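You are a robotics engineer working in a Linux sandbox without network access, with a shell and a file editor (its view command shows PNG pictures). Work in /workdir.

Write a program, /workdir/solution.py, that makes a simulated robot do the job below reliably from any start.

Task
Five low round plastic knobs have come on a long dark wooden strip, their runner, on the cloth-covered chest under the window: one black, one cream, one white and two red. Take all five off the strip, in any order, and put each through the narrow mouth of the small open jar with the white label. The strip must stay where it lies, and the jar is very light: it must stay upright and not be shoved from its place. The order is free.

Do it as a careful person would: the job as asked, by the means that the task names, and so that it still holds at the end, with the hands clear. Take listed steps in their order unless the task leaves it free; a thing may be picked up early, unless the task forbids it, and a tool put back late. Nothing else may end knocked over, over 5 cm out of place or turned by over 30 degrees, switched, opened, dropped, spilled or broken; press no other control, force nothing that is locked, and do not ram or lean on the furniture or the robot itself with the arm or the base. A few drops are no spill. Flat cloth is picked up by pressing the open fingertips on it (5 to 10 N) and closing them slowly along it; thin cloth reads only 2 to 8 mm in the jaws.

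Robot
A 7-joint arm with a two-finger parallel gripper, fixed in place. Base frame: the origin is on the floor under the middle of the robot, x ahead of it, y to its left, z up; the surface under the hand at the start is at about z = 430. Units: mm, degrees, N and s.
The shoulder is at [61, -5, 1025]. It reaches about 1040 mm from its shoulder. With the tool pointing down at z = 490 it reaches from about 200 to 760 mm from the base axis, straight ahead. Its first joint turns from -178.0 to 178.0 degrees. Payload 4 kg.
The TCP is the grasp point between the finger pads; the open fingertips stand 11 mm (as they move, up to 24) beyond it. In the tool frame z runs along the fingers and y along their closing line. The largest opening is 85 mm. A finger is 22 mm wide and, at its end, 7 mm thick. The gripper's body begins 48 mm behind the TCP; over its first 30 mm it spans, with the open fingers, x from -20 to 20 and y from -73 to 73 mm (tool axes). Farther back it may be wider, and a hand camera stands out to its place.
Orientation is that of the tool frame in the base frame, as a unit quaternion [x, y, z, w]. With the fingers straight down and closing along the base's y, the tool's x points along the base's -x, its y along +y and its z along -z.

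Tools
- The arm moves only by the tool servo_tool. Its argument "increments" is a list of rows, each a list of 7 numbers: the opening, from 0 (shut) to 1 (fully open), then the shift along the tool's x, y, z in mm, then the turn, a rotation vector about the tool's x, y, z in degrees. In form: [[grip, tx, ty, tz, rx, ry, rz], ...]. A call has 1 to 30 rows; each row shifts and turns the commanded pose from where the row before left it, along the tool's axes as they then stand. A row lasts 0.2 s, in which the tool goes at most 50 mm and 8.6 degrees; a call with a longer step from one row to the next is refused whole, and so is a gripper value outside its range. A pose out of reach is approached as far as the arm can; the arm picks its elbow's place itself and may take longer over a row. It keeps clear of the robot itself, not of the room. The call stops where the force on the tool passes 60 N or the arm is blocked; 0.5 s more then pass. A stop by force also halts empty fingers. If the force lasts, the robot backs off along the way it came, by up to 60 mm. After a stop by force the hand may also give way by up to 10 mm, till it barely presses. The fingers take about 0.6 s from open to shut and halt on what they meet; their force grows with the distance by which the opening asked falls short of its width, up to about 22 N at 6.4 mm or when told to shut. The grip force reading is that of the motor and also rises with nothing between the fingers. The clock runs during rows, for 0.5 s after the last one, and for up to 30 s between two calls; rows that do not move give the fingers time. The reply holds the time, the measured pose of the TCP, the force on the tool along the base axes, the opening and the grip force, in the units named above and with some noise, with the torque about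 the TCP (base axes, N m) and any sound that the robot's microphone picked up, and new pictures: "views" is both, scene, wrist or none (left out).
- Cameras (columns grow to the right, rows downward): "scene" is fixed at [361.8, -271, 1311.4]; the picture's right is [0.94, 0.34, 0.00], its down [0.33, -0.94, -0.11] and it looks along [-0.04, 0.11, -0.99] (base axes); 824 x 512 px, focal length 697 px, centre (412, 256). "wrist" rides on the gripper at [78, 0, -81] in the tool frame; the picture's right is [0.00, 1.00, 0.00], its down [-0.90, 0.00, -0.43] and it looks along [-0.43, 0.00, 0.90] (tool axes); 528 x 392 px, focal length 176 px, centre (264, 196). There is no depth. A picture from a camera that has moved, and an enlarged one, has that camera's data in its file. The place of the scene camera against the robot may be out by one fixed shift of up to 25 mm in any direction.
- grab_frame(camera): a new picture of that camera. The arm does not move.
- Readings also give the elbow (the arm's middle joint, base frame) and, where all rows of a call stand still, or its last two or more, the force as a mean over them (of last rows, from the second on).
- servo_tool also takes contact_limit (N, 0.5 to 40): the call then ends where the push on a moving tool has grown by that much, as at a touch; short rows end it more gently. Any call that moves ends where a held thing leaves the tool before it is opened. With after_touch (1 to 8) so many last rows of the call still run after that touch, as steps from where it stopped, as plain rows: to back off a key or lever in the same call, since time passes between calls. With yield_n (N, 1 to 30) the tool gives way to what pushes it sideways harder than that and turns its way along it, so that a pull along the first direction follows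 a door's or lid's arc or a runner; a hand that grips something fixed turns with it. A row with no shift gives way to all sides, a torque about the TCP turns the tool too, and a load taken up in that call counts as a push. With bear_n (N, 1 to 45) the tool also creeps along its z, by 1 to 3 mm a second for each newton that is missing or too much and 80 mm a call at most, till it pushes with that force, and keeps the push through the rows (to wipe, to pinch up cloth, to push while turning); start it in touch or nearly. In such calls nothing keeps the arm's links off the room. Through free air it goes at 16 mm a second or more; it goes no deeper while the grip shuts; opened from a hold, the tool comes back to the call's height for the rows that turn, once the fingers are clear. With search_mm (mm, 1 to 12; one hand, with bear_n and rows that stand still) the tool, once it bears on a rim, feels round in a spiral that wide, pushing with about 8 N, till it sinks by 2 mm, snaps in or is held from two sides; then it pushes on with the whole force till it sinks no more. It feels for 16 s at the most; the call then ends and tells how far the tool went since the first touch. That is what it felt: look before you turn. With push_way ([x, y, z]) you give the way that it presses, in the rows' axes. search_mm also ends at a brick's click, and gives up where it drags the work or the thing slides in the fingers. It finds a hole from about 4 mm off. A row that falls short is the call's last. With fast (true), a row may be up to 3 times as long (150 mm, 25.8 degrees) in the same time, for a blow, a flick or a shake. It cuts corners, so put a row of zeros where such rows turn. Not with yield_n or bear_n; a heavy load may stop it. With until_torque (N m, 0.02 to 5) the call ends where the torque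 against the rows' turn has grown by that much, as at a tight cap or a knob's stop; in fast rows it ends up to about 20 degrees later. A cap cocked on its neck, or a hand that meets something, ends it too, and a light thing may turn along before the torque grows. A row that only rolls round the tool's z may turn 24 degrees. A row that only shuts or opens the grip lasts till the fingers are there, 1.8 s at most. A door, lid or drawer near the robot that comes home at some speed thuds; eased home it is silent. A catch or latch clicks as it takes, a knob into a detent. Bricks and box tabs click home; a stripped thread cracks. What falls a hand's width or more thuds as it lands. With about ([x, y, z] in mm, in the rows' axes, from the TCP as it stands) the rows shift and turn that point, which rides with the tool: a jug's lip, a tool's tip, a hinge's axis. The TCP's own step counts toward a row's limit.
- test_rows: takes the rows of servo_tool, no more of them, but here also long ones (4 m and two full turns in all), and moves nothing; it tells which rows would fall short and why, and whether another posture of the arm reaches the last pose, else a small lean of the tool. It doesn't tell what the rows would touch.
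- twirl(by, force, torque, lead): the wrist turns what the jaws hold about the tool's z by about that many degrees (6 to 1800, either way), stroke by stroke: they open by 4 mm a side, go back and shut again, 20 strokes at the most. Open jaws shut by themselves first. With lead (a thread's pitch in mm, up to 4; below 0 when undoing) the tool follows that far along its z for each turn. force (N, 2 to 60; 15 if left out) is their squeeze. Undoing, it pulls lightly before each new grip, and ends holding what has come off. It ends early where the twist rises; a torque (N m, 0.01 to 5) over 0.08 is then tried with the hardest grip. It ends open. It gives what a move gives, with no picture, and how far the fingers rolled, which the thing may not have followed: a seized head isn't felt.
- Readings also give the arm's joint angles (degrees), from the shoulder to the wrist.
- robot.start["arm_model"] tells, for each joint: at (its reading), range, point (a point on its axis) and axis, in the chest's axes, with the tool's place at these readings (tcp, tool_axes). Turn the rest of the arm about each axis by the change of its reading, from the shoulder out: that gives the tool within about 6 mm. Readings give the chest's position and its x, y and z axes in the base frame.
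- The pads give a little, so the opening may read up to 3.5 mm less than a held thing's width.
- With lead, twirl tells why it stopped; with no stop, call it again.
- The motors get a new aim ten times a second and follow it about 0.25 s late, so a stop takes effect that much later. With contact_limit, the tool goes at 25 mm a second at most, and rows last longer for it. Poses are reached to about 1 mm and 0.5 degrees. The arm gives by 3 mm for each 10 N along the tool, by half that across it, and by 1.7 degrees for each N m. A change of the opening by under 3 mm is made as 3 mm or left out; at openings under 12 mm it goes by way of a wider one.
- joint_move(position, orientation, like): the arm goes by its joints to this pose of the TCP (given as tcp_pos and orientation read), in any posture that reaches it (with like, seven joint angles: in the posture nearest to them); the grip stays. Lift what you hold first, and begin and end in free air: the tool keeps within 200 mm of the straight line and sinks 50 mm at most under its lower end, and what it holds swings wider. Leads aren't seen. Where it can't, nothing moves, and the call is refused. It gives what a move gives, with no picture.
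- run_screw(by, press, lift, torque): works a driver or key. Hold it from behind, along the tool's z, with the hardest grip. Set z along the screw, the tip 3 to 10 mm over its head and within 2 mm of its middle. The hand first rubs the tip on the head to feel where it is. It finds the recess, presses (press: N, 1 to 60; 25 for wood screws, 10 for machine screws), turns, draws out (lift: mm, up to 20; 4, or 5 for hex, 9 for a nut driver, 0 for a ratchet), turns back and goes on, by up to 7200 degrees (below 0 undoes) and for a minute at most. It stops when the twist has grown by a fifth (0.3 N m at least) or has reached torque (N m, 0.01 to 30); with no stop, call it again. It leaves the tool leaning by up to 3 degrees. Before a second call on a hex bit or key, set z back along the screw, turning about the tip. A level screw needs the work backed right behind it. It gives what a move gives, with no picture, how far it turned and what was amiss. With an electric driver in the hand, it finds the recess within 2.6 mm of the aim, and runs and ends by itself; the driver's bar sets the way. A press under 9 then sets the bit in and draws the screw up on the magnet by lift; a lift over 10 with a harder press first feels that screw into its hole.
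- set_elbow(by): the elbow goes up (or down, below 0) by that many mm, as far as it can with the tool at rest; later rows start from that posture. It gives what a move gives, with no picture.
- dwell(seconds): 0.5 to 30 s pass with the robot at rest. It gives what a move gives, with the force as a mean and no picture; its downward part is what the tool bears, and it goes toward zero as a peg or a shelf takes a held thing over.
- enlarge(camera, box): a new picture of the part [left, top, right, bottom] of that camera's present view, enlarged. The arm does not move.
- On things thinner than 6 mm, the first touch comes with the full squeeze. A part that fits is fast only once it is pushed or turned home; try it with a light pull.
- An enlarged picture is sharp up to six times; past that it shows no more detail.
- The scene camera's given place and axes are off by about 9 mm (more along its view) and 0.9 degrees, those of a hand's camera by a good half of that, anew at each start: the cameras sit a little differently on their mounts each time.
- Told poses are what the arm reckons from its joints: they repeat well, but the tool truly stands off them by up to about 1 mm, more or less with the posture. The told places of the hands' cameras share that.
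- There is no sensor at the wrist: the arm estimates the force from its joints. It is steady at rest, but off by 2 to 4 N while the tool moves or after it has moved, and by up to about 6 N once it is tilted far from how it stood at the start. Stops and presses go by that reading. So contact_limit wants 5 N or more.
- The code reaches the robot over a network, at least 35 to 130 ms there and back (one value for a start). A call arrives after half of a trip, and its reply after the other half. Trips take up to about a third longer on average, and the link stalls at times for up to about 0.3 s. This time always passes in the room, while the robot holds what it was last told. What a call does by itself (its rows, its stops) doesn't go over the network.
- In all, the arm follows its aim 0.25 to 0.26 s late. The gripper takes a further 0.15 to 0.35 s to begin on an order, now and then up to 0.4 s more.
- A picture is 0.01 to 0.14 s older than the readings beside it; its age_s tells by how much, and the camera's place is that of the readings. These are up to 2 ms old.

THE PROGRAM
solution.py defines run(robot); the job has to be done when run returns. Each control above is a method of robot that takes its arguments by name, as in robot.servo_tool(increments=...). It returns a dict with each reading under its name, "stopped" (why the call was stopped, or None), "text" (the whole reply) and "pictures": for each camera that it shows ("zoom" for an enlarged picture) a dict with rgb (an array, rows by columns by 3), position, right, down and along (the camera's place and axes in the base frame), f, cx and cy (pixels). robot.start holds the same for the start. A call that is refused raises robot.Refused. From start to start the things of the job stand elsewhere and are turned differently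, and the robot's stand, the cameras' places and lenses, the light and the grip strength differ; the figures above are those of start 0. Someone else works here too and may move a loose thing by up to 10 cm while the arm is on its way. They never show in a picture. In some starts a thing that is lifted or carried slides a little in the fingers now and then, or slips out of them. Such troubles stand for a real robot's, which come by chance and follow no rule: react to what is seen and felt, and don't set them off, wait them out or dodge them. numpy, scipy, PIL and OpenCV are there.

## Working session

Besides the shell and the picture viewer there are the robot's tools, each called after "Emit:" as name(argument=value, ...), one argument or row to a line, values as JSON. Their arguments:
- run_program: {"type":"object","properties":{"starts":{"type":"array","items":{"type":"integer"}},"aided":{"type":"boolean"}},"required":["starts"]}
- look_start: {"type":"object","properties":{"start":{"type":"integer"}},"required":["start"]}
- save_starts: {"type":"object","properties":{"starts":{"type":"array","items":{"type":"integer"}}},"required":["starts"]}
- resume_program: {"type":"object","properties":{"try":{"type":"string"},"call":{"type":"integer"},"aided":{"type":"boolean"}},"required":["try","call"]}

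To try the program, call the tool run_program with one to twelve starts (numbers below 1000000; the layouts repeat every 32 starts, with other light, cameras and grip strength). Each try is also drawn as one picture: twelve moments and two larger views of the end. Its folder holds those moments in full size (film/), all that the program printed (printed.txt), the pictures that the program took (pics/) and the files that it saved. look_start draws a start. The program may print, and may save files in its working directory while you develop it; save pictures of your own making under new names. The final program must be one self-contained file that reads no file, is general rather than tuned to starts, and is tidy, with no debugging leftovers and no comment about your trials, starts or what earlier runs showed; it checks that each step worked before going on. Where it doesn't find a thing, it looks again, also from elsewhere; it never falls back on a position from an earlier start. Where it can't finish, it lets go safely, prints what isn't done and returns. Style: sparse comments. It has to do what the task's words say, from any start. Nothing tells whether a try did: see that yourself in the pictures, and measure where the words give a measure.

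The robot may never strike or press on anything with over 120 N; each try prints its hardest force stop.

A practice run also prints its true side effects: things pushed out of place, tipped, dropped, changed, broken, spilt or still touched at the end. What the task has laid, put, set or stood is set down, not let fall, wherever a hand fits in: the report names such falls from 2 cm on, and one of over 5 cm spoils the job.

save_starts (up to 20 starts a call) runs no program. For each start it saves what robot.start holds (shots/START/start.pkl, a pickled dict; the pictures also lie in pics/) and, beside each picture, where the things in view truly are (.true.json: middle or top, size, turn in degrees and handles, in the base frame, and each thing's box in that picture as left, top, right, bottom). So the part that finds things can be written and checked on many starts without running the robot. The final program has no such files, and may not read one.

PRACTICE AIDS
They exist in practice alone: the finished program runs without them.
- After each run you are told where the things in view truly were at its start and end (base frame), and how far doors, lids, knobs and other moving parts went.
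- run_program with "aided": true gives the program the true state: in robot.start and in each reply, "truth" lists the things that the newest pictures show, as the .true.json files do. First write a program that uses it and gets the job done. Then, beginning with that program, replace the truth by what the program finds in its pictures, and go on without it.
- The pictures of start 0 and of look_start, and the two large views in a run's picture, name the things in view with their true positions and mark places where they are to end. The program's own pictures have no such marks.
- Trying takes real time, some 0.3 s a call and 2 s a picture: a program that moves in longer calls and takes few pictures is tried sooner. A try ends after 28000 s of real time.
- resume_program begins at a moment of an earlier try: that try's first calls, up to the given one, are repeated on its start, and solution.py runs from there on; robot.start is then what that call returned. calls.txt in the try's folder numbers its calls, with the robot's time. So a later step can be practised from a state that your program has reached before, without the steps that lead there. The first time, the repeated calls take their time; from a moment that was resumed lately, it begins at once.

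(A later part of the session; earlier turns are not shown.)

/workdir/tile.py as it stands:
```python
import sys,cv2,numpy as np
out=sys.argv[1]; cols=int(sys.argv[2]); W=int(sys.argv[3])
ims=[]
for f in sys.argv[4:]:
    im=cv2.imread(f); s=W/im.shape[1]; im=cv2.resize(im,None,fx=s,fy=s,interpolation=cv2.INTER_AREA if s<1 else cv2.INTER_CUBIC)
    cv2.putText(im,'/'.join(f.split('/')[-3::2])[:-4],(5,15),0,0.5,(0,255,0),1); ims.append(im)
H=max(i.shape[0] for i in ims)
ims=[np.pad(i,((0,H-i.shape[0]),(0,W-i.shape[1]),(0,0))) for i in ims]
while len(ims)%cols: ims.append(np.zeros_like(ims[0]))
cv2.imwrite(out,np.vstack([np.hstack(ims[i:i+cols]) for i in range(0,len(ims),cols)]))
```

Emit:
run_program(
  starts=[0],
  aided=true,
)

```text
start 0: the program ran to its end; ended at 53 s after 53 calls; force stops 0; side effects: pick jar was pushed out of place; pick jar is still touched; picture: runs/004_start0/film.png
truly, at the start (base frame, mm): spare knob middle [503.0, -126.0, 449.0], turned -45.0 degrees; small jar middle [481.0, -308.0, 473.0], turned -134.0 degrees; spare knob middle [469.0, -160.0, 449.0], turned -45.0 degrees; spare knob middle [435.0, -194.0, 449.0], turned -45.0 degrees; spare knob middle [401.0, -228.0, 449.0], turned -45.0 degrees; spare knob middle [367.0, -262.0, 449.0], turned -45.0 degrees; manuscript book middle [715.0, -204.0, 743.0], turned -116.0 degrees; music stand middle [763.0, -227.0, 692.0], turned -116.0 degrees; dry fingerboard middle [435.0, -194.0, 436.0], turned -135.0 degrees; mouse mat middle [676.0, -174.0, 440.0], turned -118.0 degrees; hygrometer middle [760.0, 37.0, 496.0], turned -127.0 degrees; computer mouse middle [726.0, -200.0, 452.0], turned -100.0 degrees
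truly, at the end (base frame, mm): spare knob middle [443.0, -182.0, 478.0], turned -37.0 degrees; small jar middle [436.0, -193.0, 509.0], turned -134.0 degrees; spare knob middle [432.0, -203.0, 479.0], turned -53.0 degrees; spare knob middle [425.0, -183.0, 479.0], turned 17.0 degrees; spare knob middle [401.0, -228.0, 449.0], turned -45.0 degrees; spare knob middle [367.0, -262.0, 449.0], turned -45.0 degrees; dry fingerboard middle [435.0, -194.0, 436.0], turned -135.0 degrees; mouse mat middle [676.0, -174.0, 440.0], turned -118.0 degrees; coiled string middle [583.0, -376.0, 433.0], turned -135.0 degrees; music stand middle [763.0, -227.0, 692.0], turned -116.0 degrees; computer mouse middle [726.0, -200.0, 452.0], turned -100.0 degrees; effects board up footswitch middle [388.0, -500.0, 510.0], slid to -0.0 (shut 0.0, open 3.0); small jar lid middle [566.0, -453.0, 439.0], turned -134.0 degrees; manuscript book middle [715.0, -204.0, 743.0], turned -116.0 degrees; effects board drive knob middle [538.0, -545.0, 521.0], turned to 150.0 degrees (shut 0.0, open 300.0); effects board rhythm footswitch middle [304.0, -543.0, 510.0], slid to -0.0 (shut 0.0, open 3.0)
truly, parts that move: effects board down footswitch slides from 0 (shut) to 3 (open) mm: -0 at the start, -0 to -0 on the way, -0 at the end; effects board up footswitch slides from 0 (shut) to 3 (open) mm: -0 at the start, -0 to -0 on the way, -0 at the end; effects board drive knob turns from 0 (shut) to 300 (open) degrees: 150 at the start, 150 to 150 on the way, 150 at the end; effects board tone knob turns from 0 (shut) to 300 (open) degrees: 150 at the start, 150 to 150 on the way, 150 at the end; effects board level knob turns from 0 (shut) to 300 (open) degrees: 150 at the start, 150 to 150 on the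 way, 150 at the end; effects board rhythm footswitch slides from 0 (shut) to 3 (open) mm: -0 at the start, -0 to -0 on the way, -0 at the end
5, -1.39, 1.11] | finger_gap: 15.6 | grip_force: 21.8 | joint angles: [-22.0, 80.4, 7.2, 98.7, -82.4, 7.1, -119.8]
go [ 435. -194.  480.] -> t: 42.4 | tcp_pos: [435.2, -193.5, 479.9] | orientation: [0.382, 0.924, -0.001, 0.001] | contact_force: [0.4, -1.8, 1.5] | finger_gap: 15.6 | grip_force: 21.3 | joint angles: [-21.3, 79.4, 8.2, 99.5, -81.5, 8.0, -120.7]
go [ 435. -194.  500.] -> t: 43.6 | tcp_pos: [434.2, -195.2, 500.4] | orientation: [0.382, 0.924, 0.002, -0.003] | contact_force: [0.5, -1.3, 1.5] | finger_gap: 15.6 | grip_force: 21.9 | joint angles: [-19.2, 76.9, 11.8, 101.3, -78.5, 12.0, -124.8]
go [ 435. -194.  570.] -> t: 44.9 | tcp_pos: [435.3, -193.1, 569.8] | orientation: [0.382, 0.924, 0.0, 0.001] | contact_force: [-0.6, -0.2, 0.1] | finger_gap: 15.6 | grip_force: 21.4 | joint angles: [-14.2, 68.0, 18.5, 107.5, -72.9, 17.9, -131.6]
go [ 481. -308.  570.] -> t: 46.4 | tcp_pos: [480.7, -308.2, 569.5] | orientation: [0.383, 0.924, 0.0, 0.0] | contact_force: [0.0, -0.9, 0.7] | finger_gap: 15.6 | grip_force: 21.5 | joint angles: [-17.4, 74.5, 32.3, 87.1, -59.2, 36.8, -144.7]
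go [ 481. -308.  555.] -> t: 47.2 | tcp_pos: [482.2, -307.8, 555.4] | orientation: [0.382, 0.924, 0.0, 0.001] | contact_force: [0.7, -1.5, 1.5] | finger_gap: 15.6 | grip_force: 21.8 | joint angles: [-17.7, 76.1, 31.5, 86.1, -59.9, 35.9, -144.5]
go [ 481. -308.  530.] -> t: 49.2 | tcp_pos: [480.7, -308.8, 534.1] | orientation: [0.383, 0.924, 0.0, 0.001] | contact_force: [-0.2, -0.1, 0.9] | finger_gap: 15.6 | grip_force: 22.1 | joint angles: [-18.5, 78.5, 30.5, 84.6, -61.0, 34.6, -143.8] | stopped in row 1: the force on the tool changed by as much as was asked; the commanded pose now lies on the row's line, as far along as the tool got
jaws 18 -> t: 50.4 | tcp_pos: [480.7, -307.6, 534.2] | orientation: [0.383, 0.924, 0.0, 0.001] | contact_force: [1.1, -0.4, -0.5] | mean force: [0.73, -0.42, -0.03] | finger_gap: 17.7 | grip_force: 0.2 | joint angles: [-18.4, 78.5, 30.4, 84.8, -61.1, 34.5, -143.8]
go [ 481. -308.  580.] -> t: 51.4 | tcp_pos: [480.7, -308.0, 580.1] | orientation: [0.383, 0.924, 0.0, -0.001] | contact_force: [-0.5, -1.6, -0.8] | finger_gap: 17.7 | grip_force: 0.1 | joint angles: [-17.0, 73.4, 33.0, 87.7, -58.5, 37.7, -145.2]
go [ 435. -194.  570.] -> t: 53.0 | tcp_pos: [435.7, -194.0, 570.3] | orientation: [0.383, 0.924, -0.001, 0.0] | contact_force: [0.7, -1.5, 0.6] | finger_gap: 17.7 | grip_force: 0.1 | joint angles: [-13.5, 68.2, 19.6, 107.3, -73.0, 18.9, -131.8]
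```

```bash
cd /workdir; cut -c1-260 runs/004_start0/printed.txt | sed 's/orientation[^|]*|//; s/| joint angles.*//' | head -32; P=runs/004_start0/pics; ls $P/*zoom.png | wc -l;  python3 tile.py v/a.jpg 3 528 $(ls $P/*zoom.png | head -12)
```

```text
go [ 435. -194.  700.] -> t: 1.8 | tcp_pos: [435.2, -194.5, 699.6] |  contact_force: [1.4, -1.3, 0.1] | finger_gap: 30.0 | grip_force: 0.0 
go [ 503. -126.  510.] -> t: 3.9 | tcp_pos: [503.1, -125.6, 509.9] |  contact_force: [0.7, -1.9, 0.2] | finger_gap: 30.0 | grip_force: 0.1 
go [ 503. -126.  490.] -> t: 4.8 | tcp_pos: [502.6, -126.7, 490.7] |  contact_force: [0.6, -0.2, 1.3] | finger_gap: 30.0 | grip_force: 0.0 
go [ 503. -126.  472.] -> t: 6.2 | tcp_pos: [502.8, -125.4, 471.4] |  contact_force: [-0.2, -0.7, -0.3] | finger_gap: 30.0 | grip_force: 0.0 
jaws 0 -> t: 7.8 | tcp_pos: [503.0, -125.5, 472.5] |  contact_force: [-0.8, -0.8, -0.1] | mean force: [-0.8, -0.72, -0.26] | finger_gap: 15.6 | grip_force: 22.0 
go [ 503. -126.  480.] -> t: 9.2 | tcp_pos: [503.5, -126.3, 479.9] |  contact_force: [1.4, -0.7, 1.7] | finger_gap: 15.6 | grip_force: 21.9 
go [ 503. -126.  500.] -> t: 10.4 | tcp_pos: [502.4, -125.7, 500.1] |  contact_force: [1.1, -1.2, -0.3] | finger_gap: 15.6 | grip_force: 21.8 
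go [ 503. -126.  570.] -> t: 11.5 | tcp_pos: [502.8, -125.7, 570.0] |  contact_force: [0.4, -0.8, 2.0] | finger_gap: 15.6 | grip_force: 22.3 
go [ 481. -308.  570.] -> t: 13.5 | tcp_pos: [481.6, -308.4, 569.0] |  contact_force: [0.9, -0.9, -0.1] | finger_gap: 15.6 | grip_force: 22.0 
go [ 481. -308.  555.] -> t: 14.2 | tcp_pos: [480.4, -308.0, 555.4] |  contact_force: [0.4, -1.2, 1.4] | finger_gap: 15.6 | grip_force: 22.4 
go [ 481. -308.  548.] -> t: 15.2 | tcp_pos: [481.0, -308.6, 548.5] |  contact_force: [0.8, -1.2, 1.2] | finger_gap: 15.6 | grip_force: 21.8 
jaws 18 -> t: 16.4 | tcp_pos: [480.9, -308.4, 548.5] |  contact_force: [0.7, -1.1, 1.2] | mean force: [0.75, -1.11, 1.18] | finger_gap: 18.0 | grip_force: 0.0 
go [ 481. -308.  580.] -> t: 17.4 | tcp_pos: [481.2, -307.8, 580.0] |  contact_force: [-0.4, 0.0, 0.4] | finger_gap: 18.0 | grip_force: 0.1 
go [ 503. -126.  570.] -> t: 19.4 | tcp_pos: [503.2, -125.7, 569.9] |  contact_force: [-0.3, -1.0, 0.9] | finger_gap: 18.0 | grip_force: 0.1 
go [ 469. -160.  510.] -> t: 20.6 | tcp_pos: [469.6, -159.5, 509.5] |  contact_force: [1.1, 0.0, -0.2] | finger_gap: 30.0 | grip_force: 0.0 
go [ 469. -160.  490.] -> t: 21.5 | tcp_pos: [468.4, -159.9, 489.8] |  contact_force: [0.4, -0.1, 1.7] | finger_gap: 30.0 | grip_force: 0.0 
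go [ 469. -160.  472.] -> t: 22.8 | tcp_pos: [469.2, -160.4, 471.8] |  contact_force: [-0.2, -0.1, 0.6] | finger_gap: 30.0 | grip_force: 0.1 
jaws 0 -> t: 24.6 | tcp_pos: [469.2, -160.4, 472.0] |  contact_force: [-0.2, -0.1, 0.7] | mean force: [-0.19, -0.04, 0.66] | finger_gap: 15.6 | grip_force: 22.1 
go [ 469. -160.  480.] -> t: 26.2 | tcp_pos: [469.5, -160.3, 480.8] |  contact_force: [0.6, -2.3, 1.3] | finger_gap: 15.6 | grip_force: 21.8 
go [ 469. -160.  500.] -> t: 27.4 | tcp_pos: [468.8, -159.9, 499.8] |  contact_force: [0.9, -0.6, 0.3] | finger_gap: 15.6 | grip_force: 22.2 
go [ 469. -160.  570.] -> t: 28.8 | tcp_pos: [468.4, -159.8, 570.1] |  contact_force: [0.7, -0.5, 0.5] | finger_gap: 15.6 | grip_force: 21.4 
go [ 481. -308.  570.] -> t: 30.3 | tcp_pos: [480.7, -308.3, 569.3] |  contact_force: [0.9, -0.9, 1.4] | finger_gap: 15.6 | grip_force: 22.0 
go [ 481. -308.  555.] -> t: 31.1 | tcp_pos: [481.0, -307.5, 554.7] |  contact_force: [0.0, 0.1, 0.8] | finger_gap: 15.6 | grip_force: 22.3 
go [ 481. -308.  541.] -> t: 32.2 | tcp_pos: [480.7, -308.3, 541.0] |  contact_force: [1.1, -1.1, 0.8] | finger_gap: 15.6 | grip_force: 22.0 
jaws 18 -> t: 33.5 | tcp_pos: [480.5, -308.2, 541.9] |  contact_force: [0.8, -1.1, 0.4] | mean force: [0.85, -1.14, 0.55] | finger_gap: 18.0 | grip_force: 0.0 
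go [ 481. -308.  580.] -> t: 34.4 | tcp_pos: [481.2, -307.7, 579.8] |  contact_force: [1.9, -0.7, 1.6] | finger_gap: 18.0 | grip_force: 0.1 
go [ 469. -160.  570.] -> t: 36.1 | tcp_pos: [469.9, -159.7, 570.9] |  contact_force: [1.2, -1.0, 0.4] | finger_gap: 18.0 | grip_force: 0.0 
go [ 435. -194.  510.] -> t: 37.4 | tcp_pos: [433.4, -194.1, 508.8] |  contact_force: [-0.3, -1.2, 1.0] | finger_gap: 30.0 | grip_force: 0.0 
go [ 435. -194.  490.] -> t: 38.1 | tcp_pos: [435.8, -194.9, 490.2] |  contact_force: [-0.5, -0.1, 0.3] | finger_gap: 30.3 | grip_force: 0.0 
go [ 435. -194.  472.] -> t: 39.4 | tcp_pos: [435.2, -193.6, 472.4] |  contact_force: [-0.1, -1.2, 1.2] | finger_gap: 30.0 | grip_force: 0.1 
jaws 0 -> t: 41.0 | tcp_pos: [434.9, -193.9, 472.4] |  contact_force: [0.0, -1.4, 1.1] | mean force: [-0.05, -1.39, 1.11] | finger_gap: 15.6 | grip_force: 21.8 
go [ 435. -194.  480.] -> t: 42.4 | tcp_pos: [435.2, -193.5, 479.9] |  contact_force: [0.4, -1.8, 1.5] | finger_gap: 15.6 | grip_force: 21.3 
13
```

View /workdir/v/a.jpg

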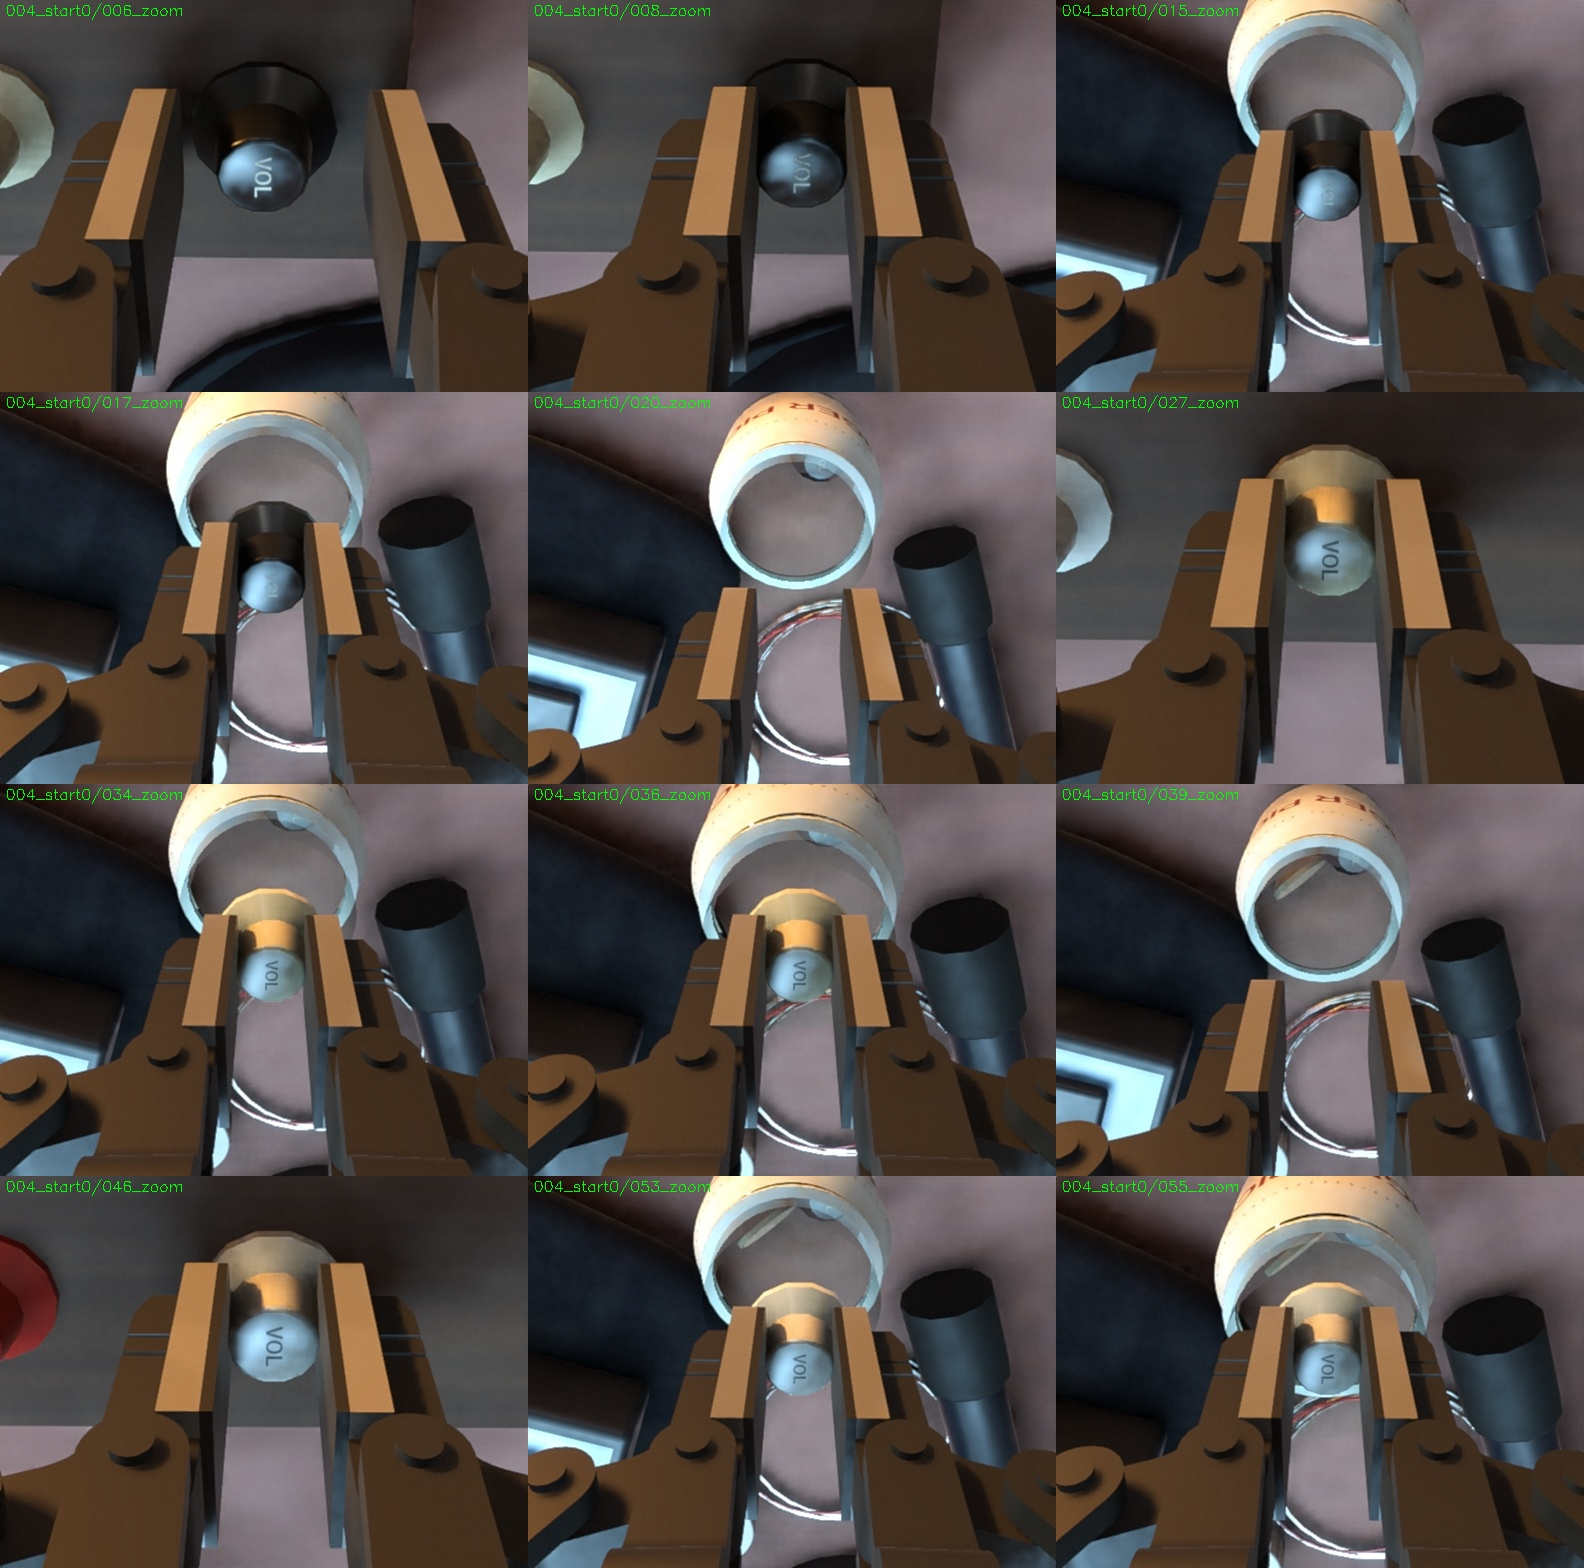

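```bash
cd /workdir; cat > explore_base.py <<'E'
import numpy as np, pickle
from scipy.spatial.transform import Rotation as Rot

class Arm:
    def __init__(s, robot):
        s.r=robot; s.last=robot.start; s.grip=1.0
        s.p=np.array(s.last['tcp_pos']); s.R=Rot.from_quat(s.last['orientation']); s.log=[]
    def go(s,p,R=None,grip=None,views='none',step=30,wait=0,**kw):
        p=np.array(p,float)
        R=s.R if R is None else R
        if grip is not None: s.grip=grip/85
        p0=s.p; R0=s.R
        rv=(R0.inv()*R).as_rotvec(degrees=True)
        n=max(1,int(np.ceil(max(np.linalg.norm(p-p0)/step,np.linalg.norm(rv)/8))))
        rows=[];Rc=R0
        for i in range(n):
            rows.append([s.grip,*Rc.inv().apply((p-p0)/n),*(rv/n)])
            Rc=Rc*Rot.from_rotvec(rv/n,degrees=True)
        rows+=[[s.grip,0,0,0,0,0,0]]*wait
        rows=[[float(x) for x in r] for r in rows]
        s.last=s.r.servo_tool(increments=rows,views=views,**kw)
        s.R=R; s.p=p
        if s.last['stopped']:
            s.p=np.array(s.last['tcp_pos']); s.R=Rot.from_quat(s.last['orientation'])
        e=np.array(s.last['tcp_pos'])-p
        er=(Rot.from_quat(s.last['orientation'])*R.inv()).as_rotvec(degrees=True)
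        print('go',np.round(p,1),'t',s.last['t'],'err',np.round(e,1),np.round(er,1),'gap',s.last['finger_gap'],'F',s.last['contact_force'],s.last['stopped'] or '',[l for l in s.last['text'].split('\n') if 'sound' in l or 'hear' in l] or '')
        return s.last
    def jaws(s,mm,n=3,views='none'):
        s.grip=mm/85
        s.last=s.r.servo_tool(increments=[[s.grip,0,0,0,0,0,0]]*n,views=views)
        print('jaws',mm,s.last['finger_gap'],s.last['grip_force'],[l for l in s.last['text'].split('\n') if 'sound' in l or 'hear' in l] or '')
    def snap(s,tag,cam='wrist',box=None):
        r=s.r.enlarge(camera=cam,box=box) if box else s.r.grab_frame(camera=cam)
        pic=r['pictures']['zoom' if box else cam]
        s.log.append(dict(tag=tag,pic=pic,truth=r.get('truth'),tcp=r.get('tcp_pos',s.last['tcp_pos']),q=r.get('orientation',s.last['orientation']),gap=r.get('finger_gap',s.last['finger_gap'])))
        return r
    def save(s):
        pickle.dump(s.log,open('log.pkl','wb'))
def down(yaw,tilt=0):
    return Rot.from_euler('z',yaw,degrees=True)*Rot.from_quat([0,1,0,0])*Rot.from_euler('y',tilt,degrees=True)
def things(r,name):
    ks=[np.array(t['centre']) for t in r['truth'] if t['name']==name]
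    return list({tuple(k):k for k in ks}.values())
E
cat explore_base.py > solution.py; cat >> solution.py <<'E'
def run(robot):
    a=Arm(robot)
    try: job(robot,a)
    finally: a.save()
def job(robot,a):
    ks=things(robot.start,'spare knob'); jar=things(robot.start,'small jar')[0]
    c=np.mean(ks,0); fw=np.array([.7071,-.7071,0])
    print('start',ks,jar)
    def upd(r):
        nonlocal jar
        j=things(r,'small jar')
        if j and np.linalg.norm(j[0]-jar)>1.5: print('!!! JAR MOVED',jar,j[0]); jar=j[0]
    a.go([c[0],c[1],max(a.p[2],760)],down(-45))
    a.go([c[0],c[1],640])
    r=a.snap('high',box=[132,70,396,266]); upd(r)
    a.go([*(c+40*fw)[:2],570])
    r=a.snap('open',box=[154,130,374,293]); upd(r)
    a.jaws(32)
    r=a.snap('survey',box=[154,80,374,243]); upd(r)
    for i in range(8):
        r=a.snap('wide'); upd(r)
        now=[k for k in things(r,'spare knob') if np.linalg.norm((k-jar)[:2])>30]
        print('knobs',[(t['centre'],t['tilt']) for t in r['truth'] if t['name']=='spare knob'])
        if not now: break
        k=min(now,key=lambda k:k[0])
        a.go([k[0],k[1],555],grip=32)
        a.go([k[0],k[1],500])
        r=a.snap('hover',box=[204,155,324,244]); upd(r)
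        k2=min(things(r,'spare knob'),key=lambda q:np.linalg.norm(q-k))
        if np.linalg.norm(k2-k)>2: print('!!! KNOB MOVED',k,k2); a.go([*(c+40*fw)[:2],570]); continue
        a.go([k[0],k[1],k[2]+23],contact_limit=6)
        a.jaws(0)
        lost=False
        for p,st in(([k[0],k[1],490],10),([*(k+.4*(jar-k))[:2],565],25),([*(jar+10*fw)[:2],575],25)):
            r=a.go(p,step=st)
            if r['finger_gap']<10 or r['stopped']: lost=True;break
        if lost:
            print('!!! LOST',r['text']); a.jaws(32); a.go([*a.p[:2],570]); a.go([*(c+40*fw)[:2],570]); a.snap('lost',box=[154,80,374,243]); continue
        r=a.snap('jar',box=[194,140,334,244]); upd(r)
        print('held',[(t['centre'],t['tilt']) for t in r['truth'] if t['name']=='spare knob' and t['centre'][2]>500],r['tcp_pos'])
        a.go([*jar[:2],565])
        r=a.go([*jar[:2],543],contact_limit=6)
        if r['finger_gap']<10 or r['stopped']: print('!!! LOST2',r['text'])
        a.jaws(24)
        a.go([*(jar+10*fw)[:2],575])
        if i%2==0: r=a.snap('after',box=[194,140,334,244]); upd(r)
        a.go([*(c+40*fw)[:2],570],grip=32)
E
```

```text
(no output)
```

Emit:
run_program(
  starts=[1,2,3,4,5,6,7,8,9,10,11,12],
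  aided=true,
)

```text
start 1: the program crashed; ended at 17 s after 17 calls; force stops 0; side effects: spare knob is still touched; picture: runs/005_start1/film.png
truly, at the start (base frame, mm): spare knob middle [467.0, -162.0, 449.0], turned -45.0 degrees; small jar middle [446.0, -343.0, 473.0], turned -134.0 degrees; spare knob middle [433.0, -196.0, 449.0], turned -45.0 degrees; spare knob middle [400.0, -230.0, 449.0], turned -45.0 degrees; spare knob middle [366.0, -264.0, 449.0], turned -45.0 degrees; spare knob middle [332.0, -298.0, 449.0], turned -45.0 degrees; laptop space bar middle [249.0, -539.0, 743.0], slid to -0.0 (shut 0.0, open 2.0); laptop middle [229.0, -584.0, 743.0], turned -153.0 degrees; laptop enter key middle [142.0, -643.0, 758.0], slid to -0.0 (shut 0.0, open 2.0); laptop record key middle [299.0, -575.0, 761.0], slid to -0.0 (shut 0.0, open 2.0); laptop stand middle [242.0, -650.0, 602.0], turned -153.0 degrees; effects board middle [280.0, -657.0, 500.0], turned -153.0 degrees; padded sleeve middle [272.0, -641.0, 449.0], turned -153.0 degrees; effects board down footswitch middle [438.0, -492.0, 510.0], slid to -0.0 (shut 0.0, open 3.0); effects cable middle [459.0, -615.0, 567.0]; effects board tone knob middle [474.0, -590.0, 520.0], turned to 150.0 degrees (shut 0.0, open 300.0)
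truly, at the end (base frame, mm): spare knob middle [467.0, -162.0, 449.0], turned -45.0 degrees; small jar middle [446.0, -343.0, 473.0], turned -134.0 degrees; spare knob middle [433.0, -196.0, 449.0], turned -45.0 degrees; spare knob middle [400.0, -230.0, 449.0], turned -45.0 degrees; spare knob middle [366.0, -264.0, 449.0], turned -45.0 degrees; spare knob middle [453.0, -350.0, 551.0], turned -43.0 degrees; effects board down footswitch middle [438.0, -492.0, 510.0], slid to -0.0 (shut 0.0, open 3.0); coiled string middle [548.0, -411.0, 432.0], turned -135.0 degrees; dry fingerboard middle [400.0, -230.0, 436.0], turned -135.0 degrees; small jar lid middle [531.0, -488.0, 439.0], turned -135.0 degrees; effects board up footswitch middle [353.0, -535.0, 510.0], slid to -0.0 (shut 0.0, open 3.0); effects board drive knob middle [503.0, -580.0, 521.0], turned to 150.0 degrees (shut 0.0, open 300.0); effects board tone knob middle [474.0, -590.0, 520.0], turned to 150.0 degrees (shut 0.0, open 300.0); mouse mat middle [640.0, -209.0, 440.0], turned -118.0 degrees; effects cable middle [459.0, -615.0, 567.0]; music stand middle [728.0, -263.0, 692.0], turned -116.0 degrees
truly, parts that move: laptop space bar slides from 0 (shut) to 2 (open) mm: -0 at the start, -0 to -0 on the way, -0 at the end; laptop enter key slides from 0 (shut) to 2 (open) mm: -0 at the start, -0 to -0 on the way, -0 at the end; laptop record key slides from 0 (shut) to 2 (open) mm: -0 at the start, -0 to -0 on the way, -0 at the end; effects board down footswitch slides from 0 (shut) to 3 (open) mm: -0 at the start, -0 to -0 on the way, -0 at the end; effects board tone knob turns from 0 (shut) to 300 (open) degrees: 150 at the start, 150 to 150 on the way, 150 at the end; effects board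 up footswitch slides from 0 (shut) to 3 (open) mm: -0 at the start, -0 to -0 on the way, -0 at the end; effects board drive knob turns from 0 (shut) to 300 (open) degrees: 150 at the start, 150 to 150 on the way, 150 at the end; effects board rhythm footswitch slides from 0 (shut) to 3 (open) mm: -0 at the start, -0 to -0 on the way, -0 at the end
start [array([ 467., -162.,  449.]), array([ 433., -196.,  449.]), array([ 400., -230.,  449.]), array([ 366., -264.,  449.]), array([ 332., -298.,  449.])] [ 446. -343.  473.]
go [ 399.6 -230.   760. ] t 3.0 err [-0.1  0.4 -0.1] [-0.3  0.1 -0.2] gap 85.1 F [-1.2, 0.3, -0.1]  
go [ 399.6 -230.   640. ] t 4.3 err [ 0.3 -0.1 -0.8] [-0.3 -0.  -0.2] gap 85.1 F [-0.7, 0.4, 0.9]  
go [ 427.9 -258.3  570. ] t 5.6 err [-0.8 -0.2 -0.8] [-0.2  0.2 -0.2] gap 85.1 F [-0.7, 0.1, 2.1]  
jaws 32 31.7 0.1 
knobs [([467.0, -162.0, 449.0], 0), ([433.0, -196.0, 449.0], 0), ([400.0, -230.0, 449.0], 0), ([366.0, -264.0, 449.0], 0), ([332.0, -298.0, 449.0], 0)]
go [ 332. -298.  555.] t 9.0 err [-1.4 -0.2 -0.6] [-0.1 -0.1 -0.2] gap 31.7 F [0.2, 0.8, 0.4]  
go [ 332. -298.  500.] t 10.2 err [-0.2 -0.4 -0.9] [ 0.   0.1 -0.2] gap 31.7 F [-0.1, 0.9, 0.4]  
go [ 332. -298.  472.] t 12.0 err [-0.6  0.4 -0.4] [ 0.   0.1 -0.2] gap 31.7 F [-0.2, 0.7, 0.0]  
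jaws 0 15.6 27.4 
go [ 332. -298.  490.] t 14.6 err [-0.3 -0.1 -0.5] [ 0.   0.1 -0.2] gap 15.6 F [1.0, 0.7, 0.4]  
go [ 377.6 -316.   565. ] t 15.9 err [-0.3  0.4  0.3] [ 0.1  0.2 -0.2] gap 15.6 F [0.1, 1.1, 0.5]  
go [ 453.1 -350.1  575. ] t 17.3 err [-0.7  0.4 -0.2] [ 0.   0.4 -0. ] gap 15.2 F [0.8, 0.9, -0.1]  
Traceback (most recent call last):
  File "solution.py", line 47, in run
    try: job(robot,a)
         ~~~^^^^^^^^^
  File "solution.py", line 84, in job
    print('held',[(t['centre'],t['tilt']) for t in r['truth'] if t['name']=='spare knob' and t['centre'][2]>500],r['tcp_pos'])
                                                                                                                 ~^^^^^^^^^^^
KeyError: 'tcp_pos'

start 2: the program crashed; ended at 18 s after 17 calls; force stops 0; side effects: spare knob is still touched; picture: runs/005_start2/film.png
truly, at the start (base frame, mm): spare knob middle [503.0, -197.0, 449.0], turned -45.0 degrees; small jar middle [481.0, -379.0, 473.0], turned -134.0 degrees; spare knob middle [469.0, -231.0, 449.0], turned -45.0 degrees; spare knob middle [435.0, -265.0, 449.0], turned -45.0 degrees; spare knob middle [401.0, -299.0, 449.0], turned -45.0 degrees; spare knob middle [367.0, -333.0, 449.0], turned -45.0 degrees; laptop space bar middle [285.0, -574.0, 743.0], slid to -0.0 (shut 0.0, open 2.0); laptop middle [265.0, -620.0, 743.0], turned -153.0 degrees; effects board rhythm footswitch middle [304.0, -613.0, 510.0], slid to -0.0 (shut 0.0, open 3.0); effects board loop footswitch middle [219.0, -657.0, 510.0], slid to -0.0 (shut 0.0, open 3.0); effects board up footswitch middle [388.0, -570.0, 510.0], slid to -0.0 (shut 0.0, open 3.0); effects board down footswitch middle [473.0, -527.0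, 510.0], slid to -0.0 (shut 0.0, open 3.0); laptop stand middle [278.0, -685.0, 602.0], turned -153.0 degrees; dry fingerboard middle [435.0, -265.0, 436.0], turned -135.0 degrees; padded sleeve middle [308.0, -676.0, 449.0], turned -153.0 degrees; effects board middle [316.0, -692.0, 500.0], turned -153.0 degrees
truly, at the end (base frame, mm): spare knob middle [503.0, -197.0, 449.0], turned -45.0 degrees; small jar middle [481.0, -379.0, 473.0], turned -134.0 degrees; spare knob middle [469.0, -231.0, 449.0], turned -45.0 degrees; spare knob middle [435.0, -265.0, 449.0], turned -45.0 degrees; spare knob middle [401.0, -299.0, 449.0], turned -45.0 degrees; spare knob middle [488.0, -386.0, 552.0], turned -45.0 degrees; effects board down footswitch middle [473.0, -527.0, 510.0], slid to -0.0 (shut 0.0, open 3.0); coiled string middle [583.0, -446.0, 432.0], turned -135.0 degrees; dry fingerboard middle [435.0, -265.0, 436.0], turned -135.0 degrees; effects board up footswitch middle [388.0, -570.0, 510.0], slid to -0.0 (shut 0.0, open 3.0); mouse mat middle [676.0, -245.0, 440.0], turned -118.0 degrees; effects cable middle [494.0, -650.0, 567.0]; music stand middle [763.0, -298.0, 692.0], turned -116.0 degrees; tape measure middle [679.0, -528.0, 447.0], turned -115.0 degrees; effects board rate knob middle [454.0, -659.0, 521.0], turned to 150.0 degrees (shut 0.0, open 300.0); computer mouse middle [726.0, -271.0, 452.0], turned -100.0 degrees
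truly, parts that move: laptop space bar slides from 0 (shut) to 2 (open) mm: -0 at the start, -0 to -0 on the way, -0 at the end; effects board rhythm footswitch slides from 0 (shut) to 3 (open) mm: -0 at the start, -0 to -0 on the way, -0 at the end; effects board loop footswitch slides from 0 (shut) to 3 (open) mm: -0 at the start, -0 to -0 on the way, -0 at the end; effects board up footswitch slides from 0 (shut) to 3 (open) mm: -0 at the start, -0 to -0 on the way, -0 at the end; effects board down footswitch slides from 0 (shut) to 3 (open) mm: -0 at the start, -0 to -0 on the way, -0 at the end; effects board drive knob turns from 0 (shut) to 300 (open) degrees: 150 at the start, 150 to 150 on the way, 150 at the end; effects board tone knob turns from 0 (shut) to 300 (open) degrees: 150 at the start, 150 to 150 on the way, 150 at the end; effects board level knob turns from 0 (shut) to 300 (open) degrees: 150 at the start, 150 to 150 on the way, 150 at the end
start [array([ 503., -197.,  449.]), array([ 469., -231.,  449.]), array([ 435., -265.,  449.]), array([ 401., -299.,  449.]), array([ 367., -333.,  449.])] [ 481. -379.  473.]
go [ 435. -265.  760.] t 2.7 err [-0.3  0.4 -0.3] [ 0.   0.1 -0. ] gap 85.2 F [0.6, -0.2, 0.4]  
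go [ 435. -265.  640.] t 4.1 err [ 0.5 -0.8 -0.8] [ 0.   0.1 -0. ] gap 85.2 F [-0.2, 0.2, 0.1]  
go [ 463.3 -293.3  570. ] t 5.5 err [-0.5 -0.3  0. ] [ 0.2  0.2 -0. ] gap 85.2 F [0.6, 0.9, 0.2]  
jaws 32 32.5 0.0 
knobs [([503.0, -197.0, 449.0], 0), ([469.0, -231.0, 449.0], 0), ([435.0, -265.0, 449.0], 0), ([401.0, -299.0, 449.0], 0), ([367.0, -333.0, 449.0], 0)]
go [ 367. -333.  555.] t 9.4 err [-0.5 -0.3  0.6] [ 0.1 -0.  -0. ] gap 32.5 F [0.9, 0.5, 0.2]  
go [ 367. -333.  500.] t 10.4 err [-0.1  0.  -0.1] [ 0.   0.1 -0. ] gap 32.5 F [0.2, 0.5, 0.3]  
go [ 367. -333.  472.] t 12.2 err [-1.   0.6 -0.1] [ 0.1 -0.  -0. ] gap 32.5 F [-0.8, 0.0, 0.0]  
jaws 0 15.5 25.6 
go [ 367. -333.  490.] t 14.9 err [-0.3 -0.2  0.2] [ 0.1 -0.  -0. ] gap 15.5 F [0.4, -0.5, -1.1]  
go [ 412.6 -351.4  565. ] t 16.3 err [-0.1  0.1  0.7] [ 0.   0.1 -0. ] gap 15.5 F [1.2, -0.6, -1.6]  
go [ 488.1 -386.1  575. ] t 17.7 err [-0.8  0.4 -0.5] [ 0.2  0.2 -0. ] gap 15.5 F [0.8, -0.2, -1.2]  
Traceback (most recent call last):
  File "solution.py", line 47, in run
    try: job(robot,a)
         ~~~^^^^^^^^^
  File "solution.py", line 84, in job
    print('held',[(t['centre'],t['tilt']) for t in r['truth'] if t['name']=='spare knob' and t['centre'][2]>500],r['tcp_pos'])
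                                                                                                                 ~^^^^^^^^^^^
KeyError: 'tcp_pos'

start 3: the program crashed; ended at 16 s after 17 calls; force stops 0; side effects: spare knob is still touched; picture: runs/005_start3/film.png
truly, at the start (base frame, mm): spare knob middle [538.0, -162.0, 449.0], turned -45.0 degrees; small jar middle [517.0, -343.0, 473.0], turned -134.0 degrees; spare knob middle [504.0, -196.0, 449.0], turned -45.0 degrees; spare knob middle [470.0, -230.0, 449.0], turned -45.0 degrees; spare knob middle [436.0, -264.0, 449.0], turned -45.0 degrees; spare knob middle [402.0, -298.0, 449.0], turned -45.0 degrees; manuscript book middle [750.0, -239.0, 743.0], turned -116.0 degrees; dry fingerboard middle [470.0, -230.0, 436.0], turned -135.0 degrees; music stand middle [799.0, -263.0, 692.0], turned -116.0 degrees
truly, at the end (base frame, mm): spare knob middle [538.0, -162.0, 449.0], turned -45.0 degrees; small jar middle [517.0, -343.0, 473.0], turned -134.0 degrees; spare knob middle [504.0, -196.0, 449.0], turned -45.0 degrees; spare knob middle [470.0, -230.0, 449.0], turned -45.0 degrees; spare knob middle [436.0, -264.0, 449.0], turned -45.0 degrees; spare knob middle [524.0, -349.0, 553.0], turned -45.0 degrees; effects board down footswitch middle [508.0, -492.0, 510.0], slid to -0.0 (shut 0.0, open 3.0); coiled string middle [619.0, -411.0, 432.0], turned -135.0 degrees; dry fingerboard middle [470.0, -230.0, 436.0], turned -135.0 degrees; small jar lid middle [601.0, -488.0, 439.0], turned -135.0 degrees; effects board up footswitch middle [424.0, -535.0, 510.0], slid to -0.0 (shut 0.0, open 3.0); mouse mat middle [711.0, -209.0, 440.0], turned -118.0 degrees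; effects cable middle [529.0, -615.0, 567.0]; music stand middle [799.0, -263.0, 692.0], turned -116.0 degrees; tape measure middle [714.0, -493.0, 447.0], turned -115.0 degrees; effects board rate knob middle [489.0, -623.0, 521.0], turned to 150.0 degrees (shut 0.0, open 300.0)
truly, parts that move: laptop space bar slides from 0 (shut) to 2 (open) mm: -0 at the start, -0 to -0 on the way, -0 at the end; effects board down footswitch slides from 0 (shut) to 3 (open) mm: -0 at the start, -0 to -0 on the way, -0 at the end; effects board up footswitch slides from 0 (shut) to 3 (open) mm: -0 at the start, -0 to -0 on the way, -0 at the end; effects board drive knob turns from 0 (shut) to 300 (open) degrees: 150 at the start, 150 to 150 on the way, 150 at the end; effects board depth knob turns from 0 (shut) to 300 (open) degrees: 150 at the start, 150 to 150 on the way, 150 at the end; effects board mix knob turns from 0 (shut) to 300 (open) degrees: 150 at the start, 150 to 150 on the way, 150 at the end; effects board rate knob turns from 0 (shut) to 300 (open) degrees: 150 at the start, 150 to 150 on the way, 150 at the end
start [array([ 538., -162.,  449.]), array([ 504., -196.,  449.]), array([ 470., -230.,  449.]), array([ 436., -264.,  449.]), array([ 402., -298.,  449.])] [ 517. -343.  473.]
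go [ 470.  -230.   802.5] t 2.1 err [ 0.3 -0.3 -0.5] [ 0.1  0.3 -0.1] gap 85.2 F [-0.1, 1.0, 1.6]  
go [ 470. -230.  640.] t 3.9 err [ 0.  -0.4 -0.6] [-0.   0.3 -0. ] gap 85.2 F [1.1, -1.0, 2.6]  
go [ 498.3 -258.3  570. ] t 5.1 err [-0.4  0.2 -0.5] [ 0.1  0.3 -0. ] gap 85.2 F [1.3, -1.2, 1.7]  
jaws 32 31.6 0.0 
knobs [([538.0, -162.0, 449.0], 0), ([504.0, -196.0, 449.0], 0), ([470.0, -230.0, 449.0], 0), ([436.0, -264.0, 449.0], 0), ([402.0, -298.0, 449.0], 0)]
go [ 402. -298.  555.] t 8.5 err [0.4 0.1 0. ] [ 0.   0.1 -0. ] gap 31.6 F [0.3, -0.3, 0.6]  
go [ 402. -298.  500.] t 9.4 err [ 1.  -0.7 -0.2] [-0.1  0.1 -0. ] gap 31.6 F [1.7, -0.1, 1.4]  
go [ 402. -298.  472.] t 11.3 err [-0.3 -0.2 -0.5] [-0.1  0.1 -0. ] gap 31.6 F [0.5, -0.4, 2.4]  
jaws 0 15.6 24.2 
go [ 402. -298.  490.] t 13.8 err [0.1 0.  0.5] [-0.1  0.1 -0. ] gap 15.6 F [0.9, -0.9, 1.8]  
go [ 448. -316.  565.] t 15.1 err [-0.1  0.7 -0.2] [ 0.1  0.2 -0. ] gap 15.6 F [1.5, -1.8, 0.7]  
go [ 524.1 -350.1  575. ] t 16.4 err [-0.2  0.7  0. ] [-0.   0.3 -0. ] gap 15.6 F [0.4, -0.6, 0.9]  
Traceback (most recent call last):
  File "solution.py", line 47, in run
    try: job(robot,a)
         ~~~^^^^^^^^^
  File "solution.py", line 84, in job
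    print('held',[(t['centre'],t['tilt']) for t in r['truth'] if t['name']=='spare knob' and t['centre'][2]>500],r['tcp_pos'])
                                                                                                                 ~^^^^^^^^^^^
KeyError: 'tcp_pos'

start 4: the program crashed; ended at 17 s after 17 calls; force stops 0; side effects: spare knob is still touched; picture: runs/005_start4/film.png
truly, at the start (base frame, mm): spare knob middle [538.0, -91.0, 449.0], turned -45.0 degrees; small jar middle [517.0, -273.0, 473.0], turned -134.0 degrees; spare knob middle [504.0, -125.0, 449.0], turned -45.0 degrees; spare knob middle [470.0, -159.0, 449.0], turned -45.0 degrees; spare knob middle [436.0, -193.0, 449.0], turned -45.0 degrees; spare knob middle [402.0, -227.0, 449.0], turned -45.0 degrees; laptop space bar middle [320.0, -468.0, 743.0], slid to -0.0 (shut 0.0, open 2.0); laptop middle [300.0, -514.0, 743.0], turned -153.0 degrees; effects board up footswitch middle [424.0, -464.0, 510.0], slid to -0.0 (shut 0.0, open 3.0); effects board down footswitch middle [508.0, -421.0, 510.0], slid to -0.0 (shut 0.0, open 3.0); dry fingerboard middle [470.0, -159.0, 436.0], turned -135.0 degrees; effects cable middle [529.0, -544.0, 567.0]; manuscript book middle [750.0, -168.0, 743.0], turned -116.0 degrees; effects board tone knob middle [545.0, -520.0, 520.0], turned to 150.0 degrees (shut 0.0, open 300.0); effects board level knob middle [520.0, -537.0, 521.0], turned to 150.0 degrees (shut 0.0, open 300.0); effects board rate knob middle [489.0, -553.0, 521.0], turned to 150.0 degrees (shut 0.0, open 300.0)
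truly, at the end (base frame, mm): spare knob middle [538.0, -91.0, 449.0], turned -45.0 degrees; small jar middle [517.0, -273.0, 473.0], turned -134.0 degrees; spare knob middle [504.0, -125.0, 449.0], turned -45.0 degrees; spare knob middle [470.0, -159.0, 449.0], turned -45.0 degrees; spare knob middle [436.0, -193.0, 449.0], turned -45.0 degrees; spare knob middle [524.0, -280.0, 553.0], turned -45.0 degrees; effects board down footswitch middle [508.0, -421.0, 510.0], slid to -0.0 (shut 0.0, open 3.0); coiled string middle [619.0, -340.0, 432.0], turned -135.0 degrees; dry fingerboard middle [470.0, -159.0, 436.0], turned -135.0 degrees; small jar lid middle [601.0, -417.0, 439.0], turned -135.0 degrees; effects board up footswitch middle [424.0, -464.0, 510.0], slid to -0.0 (shut 0.0, open 3.0); mouse mat middle [711.0, -139.0, 440.0], turned -118.0 degrees; effects cable middle [529.0, -544.0, 567.0]; music stand middle [799.0, -192.0, 692.0], turned -116.0 degrees; tape measure middle [714.0, -422.0, 447.0], turned -115.0 degrees; effects board rate knob middle [489.0, -553.0, 521.0], turned to 150.0 degrees (shut 0.0, open 300.0)
truly, parts that move: laptop space bar slides from 0 (shut) to 2 (open) mm: -0 at the start, -0 to -0 on the way, -0 at the end; effects board up footswitch slides from 0 (shut) to 3 (open) mm: -0 at the start, -0 to -0 on the way, -0 at the end; effects board down footswitch slides from 0 (shut) to 3 (open) mm: -0 at the start, -0 to -0 on the way, -0 at the end; effects board tone knob turns from 0 (shut) to 300 (open) degrees: 150 at the start, 150 to 150 on the way, 150 at the end; effects board level knob turns from 0 (shut) to 300 (open) degrees: 150 at the start, 150 to 150 on the way, 150 at the end; effects board rate knob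 turns from 0 (shut) to 300 (open) degrees: 150 at the start, 150 to 150 on the way, 150 at the end; effects board drive knob turns from 0 (shut) to 300 (open) degrees: 150 at the start, 150 to 150 on the way, 150 at the end
start [array([538., -91., 449.]), array([ 504., -125.,  449.]), array([ 470., -159.,  449.]), array([ 436., -193.,  449.]), array([ 402., -227.,  449.])] [ 517. -273.  473.]
go [ 470.  -159.   774.9] t 1.8 err [-0.4  0.1  0.4] [-0.1  0.   0.1] gap 85.2 F [0.3, -0.9, 0.0]  
go [ 470. -159.  640.] t 3.4 err [-0.4 -0.4 -0.3] [-0.1  0.  -0. ] gap 85.2 F [0.2, 0.7, 1.1]  
go [ 498.3 -187.3  570. ] t 4.9 err [-0.2 -0.4 -0.3] [-0.1  0.  -0. ] gap 85.2 F [0.8, -0.5, -0.3]  
jaws 32 32.5 0.1 
knobs [([538.0, -91.0, 449.0], 0), ([504.0, -125.0, 449.0], 0), ([470.0, -159.0, 449.0], 0), ([436.0, -193.0, 449.0], 0), ([402.0, -227.0, 449.0], 0)]
go [ 402. -227.  555.] t 8.6 err [-0.5  0.3  0.4] [-0.  -0.1  0.1] gap 32.5 F [1.6, 0.1, 0.7]  
go [ 402. -227.  500.] t 9.6 err [ 0.8 -0.6 -0.4] [-0.1  0.  -0. ] gap 32.5 F [0.1, -0.8, 0.7]  
go [ 402. -227.  472.] t 11.4 err [-0.2 -0.2 -0.5] [-0.1  0.   0.1] gap 32.5 F [0.4, 0.4, 1.7]  
jaws 0 15.6 35.5 
go [ 402. -227.  490.] t 14.0 err [ 0.   1.  -0.3] [-0.1  0.   0.1] gap 15.6 F [0.4, 0.1, -0.1]  
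go [ 448.  -245.4  565. ] t 15.6 err [0.8 0.4 0.5] [-0.1  0.   0.1] gap 15.6 F [-0.5, -0.2, 0.7]  
go [ 524.1 -280.1  575. ] t 17.0 err [-0.3  0.4 -0.3] [-0.1  0.1  0.1] gap 15.6 F [-0.1, 0.6, -0.1]  
Traceback (most recent call last):
  File "solution.py", line 47, in run
    try: job(robot,a)
         ~~~^^^^^^^^^
  File "solution.py", line 84, in job
    print('held',[(t['centre'],t['tilt']) for t in r['truth'] if t['name']=='spare knob' and t['centre'][2]>500],r['tcp_pos'])
                                                                                                                 ~^^^^^^^^^^^
KeyError: 'tcp_pos'

start 5: the program crashed; ended at 16 s after 17 calls; force stops 0; side effects: spare knob is still touched; picture: runs/005_start5/film.png
truly, at the start (base frame, mm): spare knob middle [503.0, -126.0, 449.0], turned -45.0 degrees; small jar middle [481.0, -308.0, 473.0], turned -134.0 degrees; spare knob middle [469.0, -160.0, 449.0], turned -45.0 degrees; spare knob middle [435.0, -194.0, 449.0], turned -45.0 degrees; spare knob middle [401.0, -228.0, 449.0], turned -45.0 degrees; spare knob middle [367.0, -262.0, 449.0], turned -45.0 degrees; manuscript book middle [715.0, -204.0, 743.0], turned -116.0 degrees; music stand middle [763.0, -227.0, 692.0], turned -116.0 degrees; mouse mat middle [676.0, -174.0, 440.0], turned -118.0 degrees; hygrometer middle [760.0, 37.0, 496.0], turned -127.0 degrees; dry fingerboard middle [435.0, -194.0, 436.0], turned -135.0 degrees; coiled string middle [583.0, -376.0, 432.0], turned -135.0 degrees; effects board down footswitch middle [473.0, -456.0, 510.0], slid to -0.0 (shut 0.0, open 3.0)
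truly, at the end (base frame, mm): spare knob middle [503.0, -126.0, 449.0], turned -45.0 degrees; small jar middle [481.0, -308.0, 473.0], turned -134.0 degrees; spare knob middle [469.0, -160.0, 449.0], turned -45.0 degrees; spare knob middle [435.0, -194.0, 449.0], turned -45.0 degrees; spare knob middle [401.0, -228.0, 449.0], turned -45.0 degrees; spare knob middle [488.0, -316.0, 548.0], turned -41.0 degrees; effects board down footswitch middle [473.0, -456.0, 510.0], slid to -0.0 (shut 0.0, open 3.0); coiled string middle [583.0, -376.0, 432.0], turned -135.0 degrees; dry fingerboard middle [435.0, -194.0, 436.0], turned -135.0 degrees; small jar lid middle [566.0, -452.0, 439.0], turned -135.0 degrees; effects board up footswitch middle [388.0, -500.0, 510.0], slid to -0.0 (shut 0.0, open 3.0); effects board drive knob middle [538.0, -545.0, 521.0], turned to 150.0 degrees (shut 0.0, open 300.0); effects board tone knob middle [510.0, -555.0, 520.0], turned to 150.0 degrees (shut 0.0, open 300.0); mouse mat middle [676.0, -174.0, 440.0], turned -118.0 degrees; effects board level knob middle [485.0, -572.0, 521.0], turned to 150.0 degrees (shut 0.0, open 300.0); effects cable middle [494.0, -580.0, 567.0]
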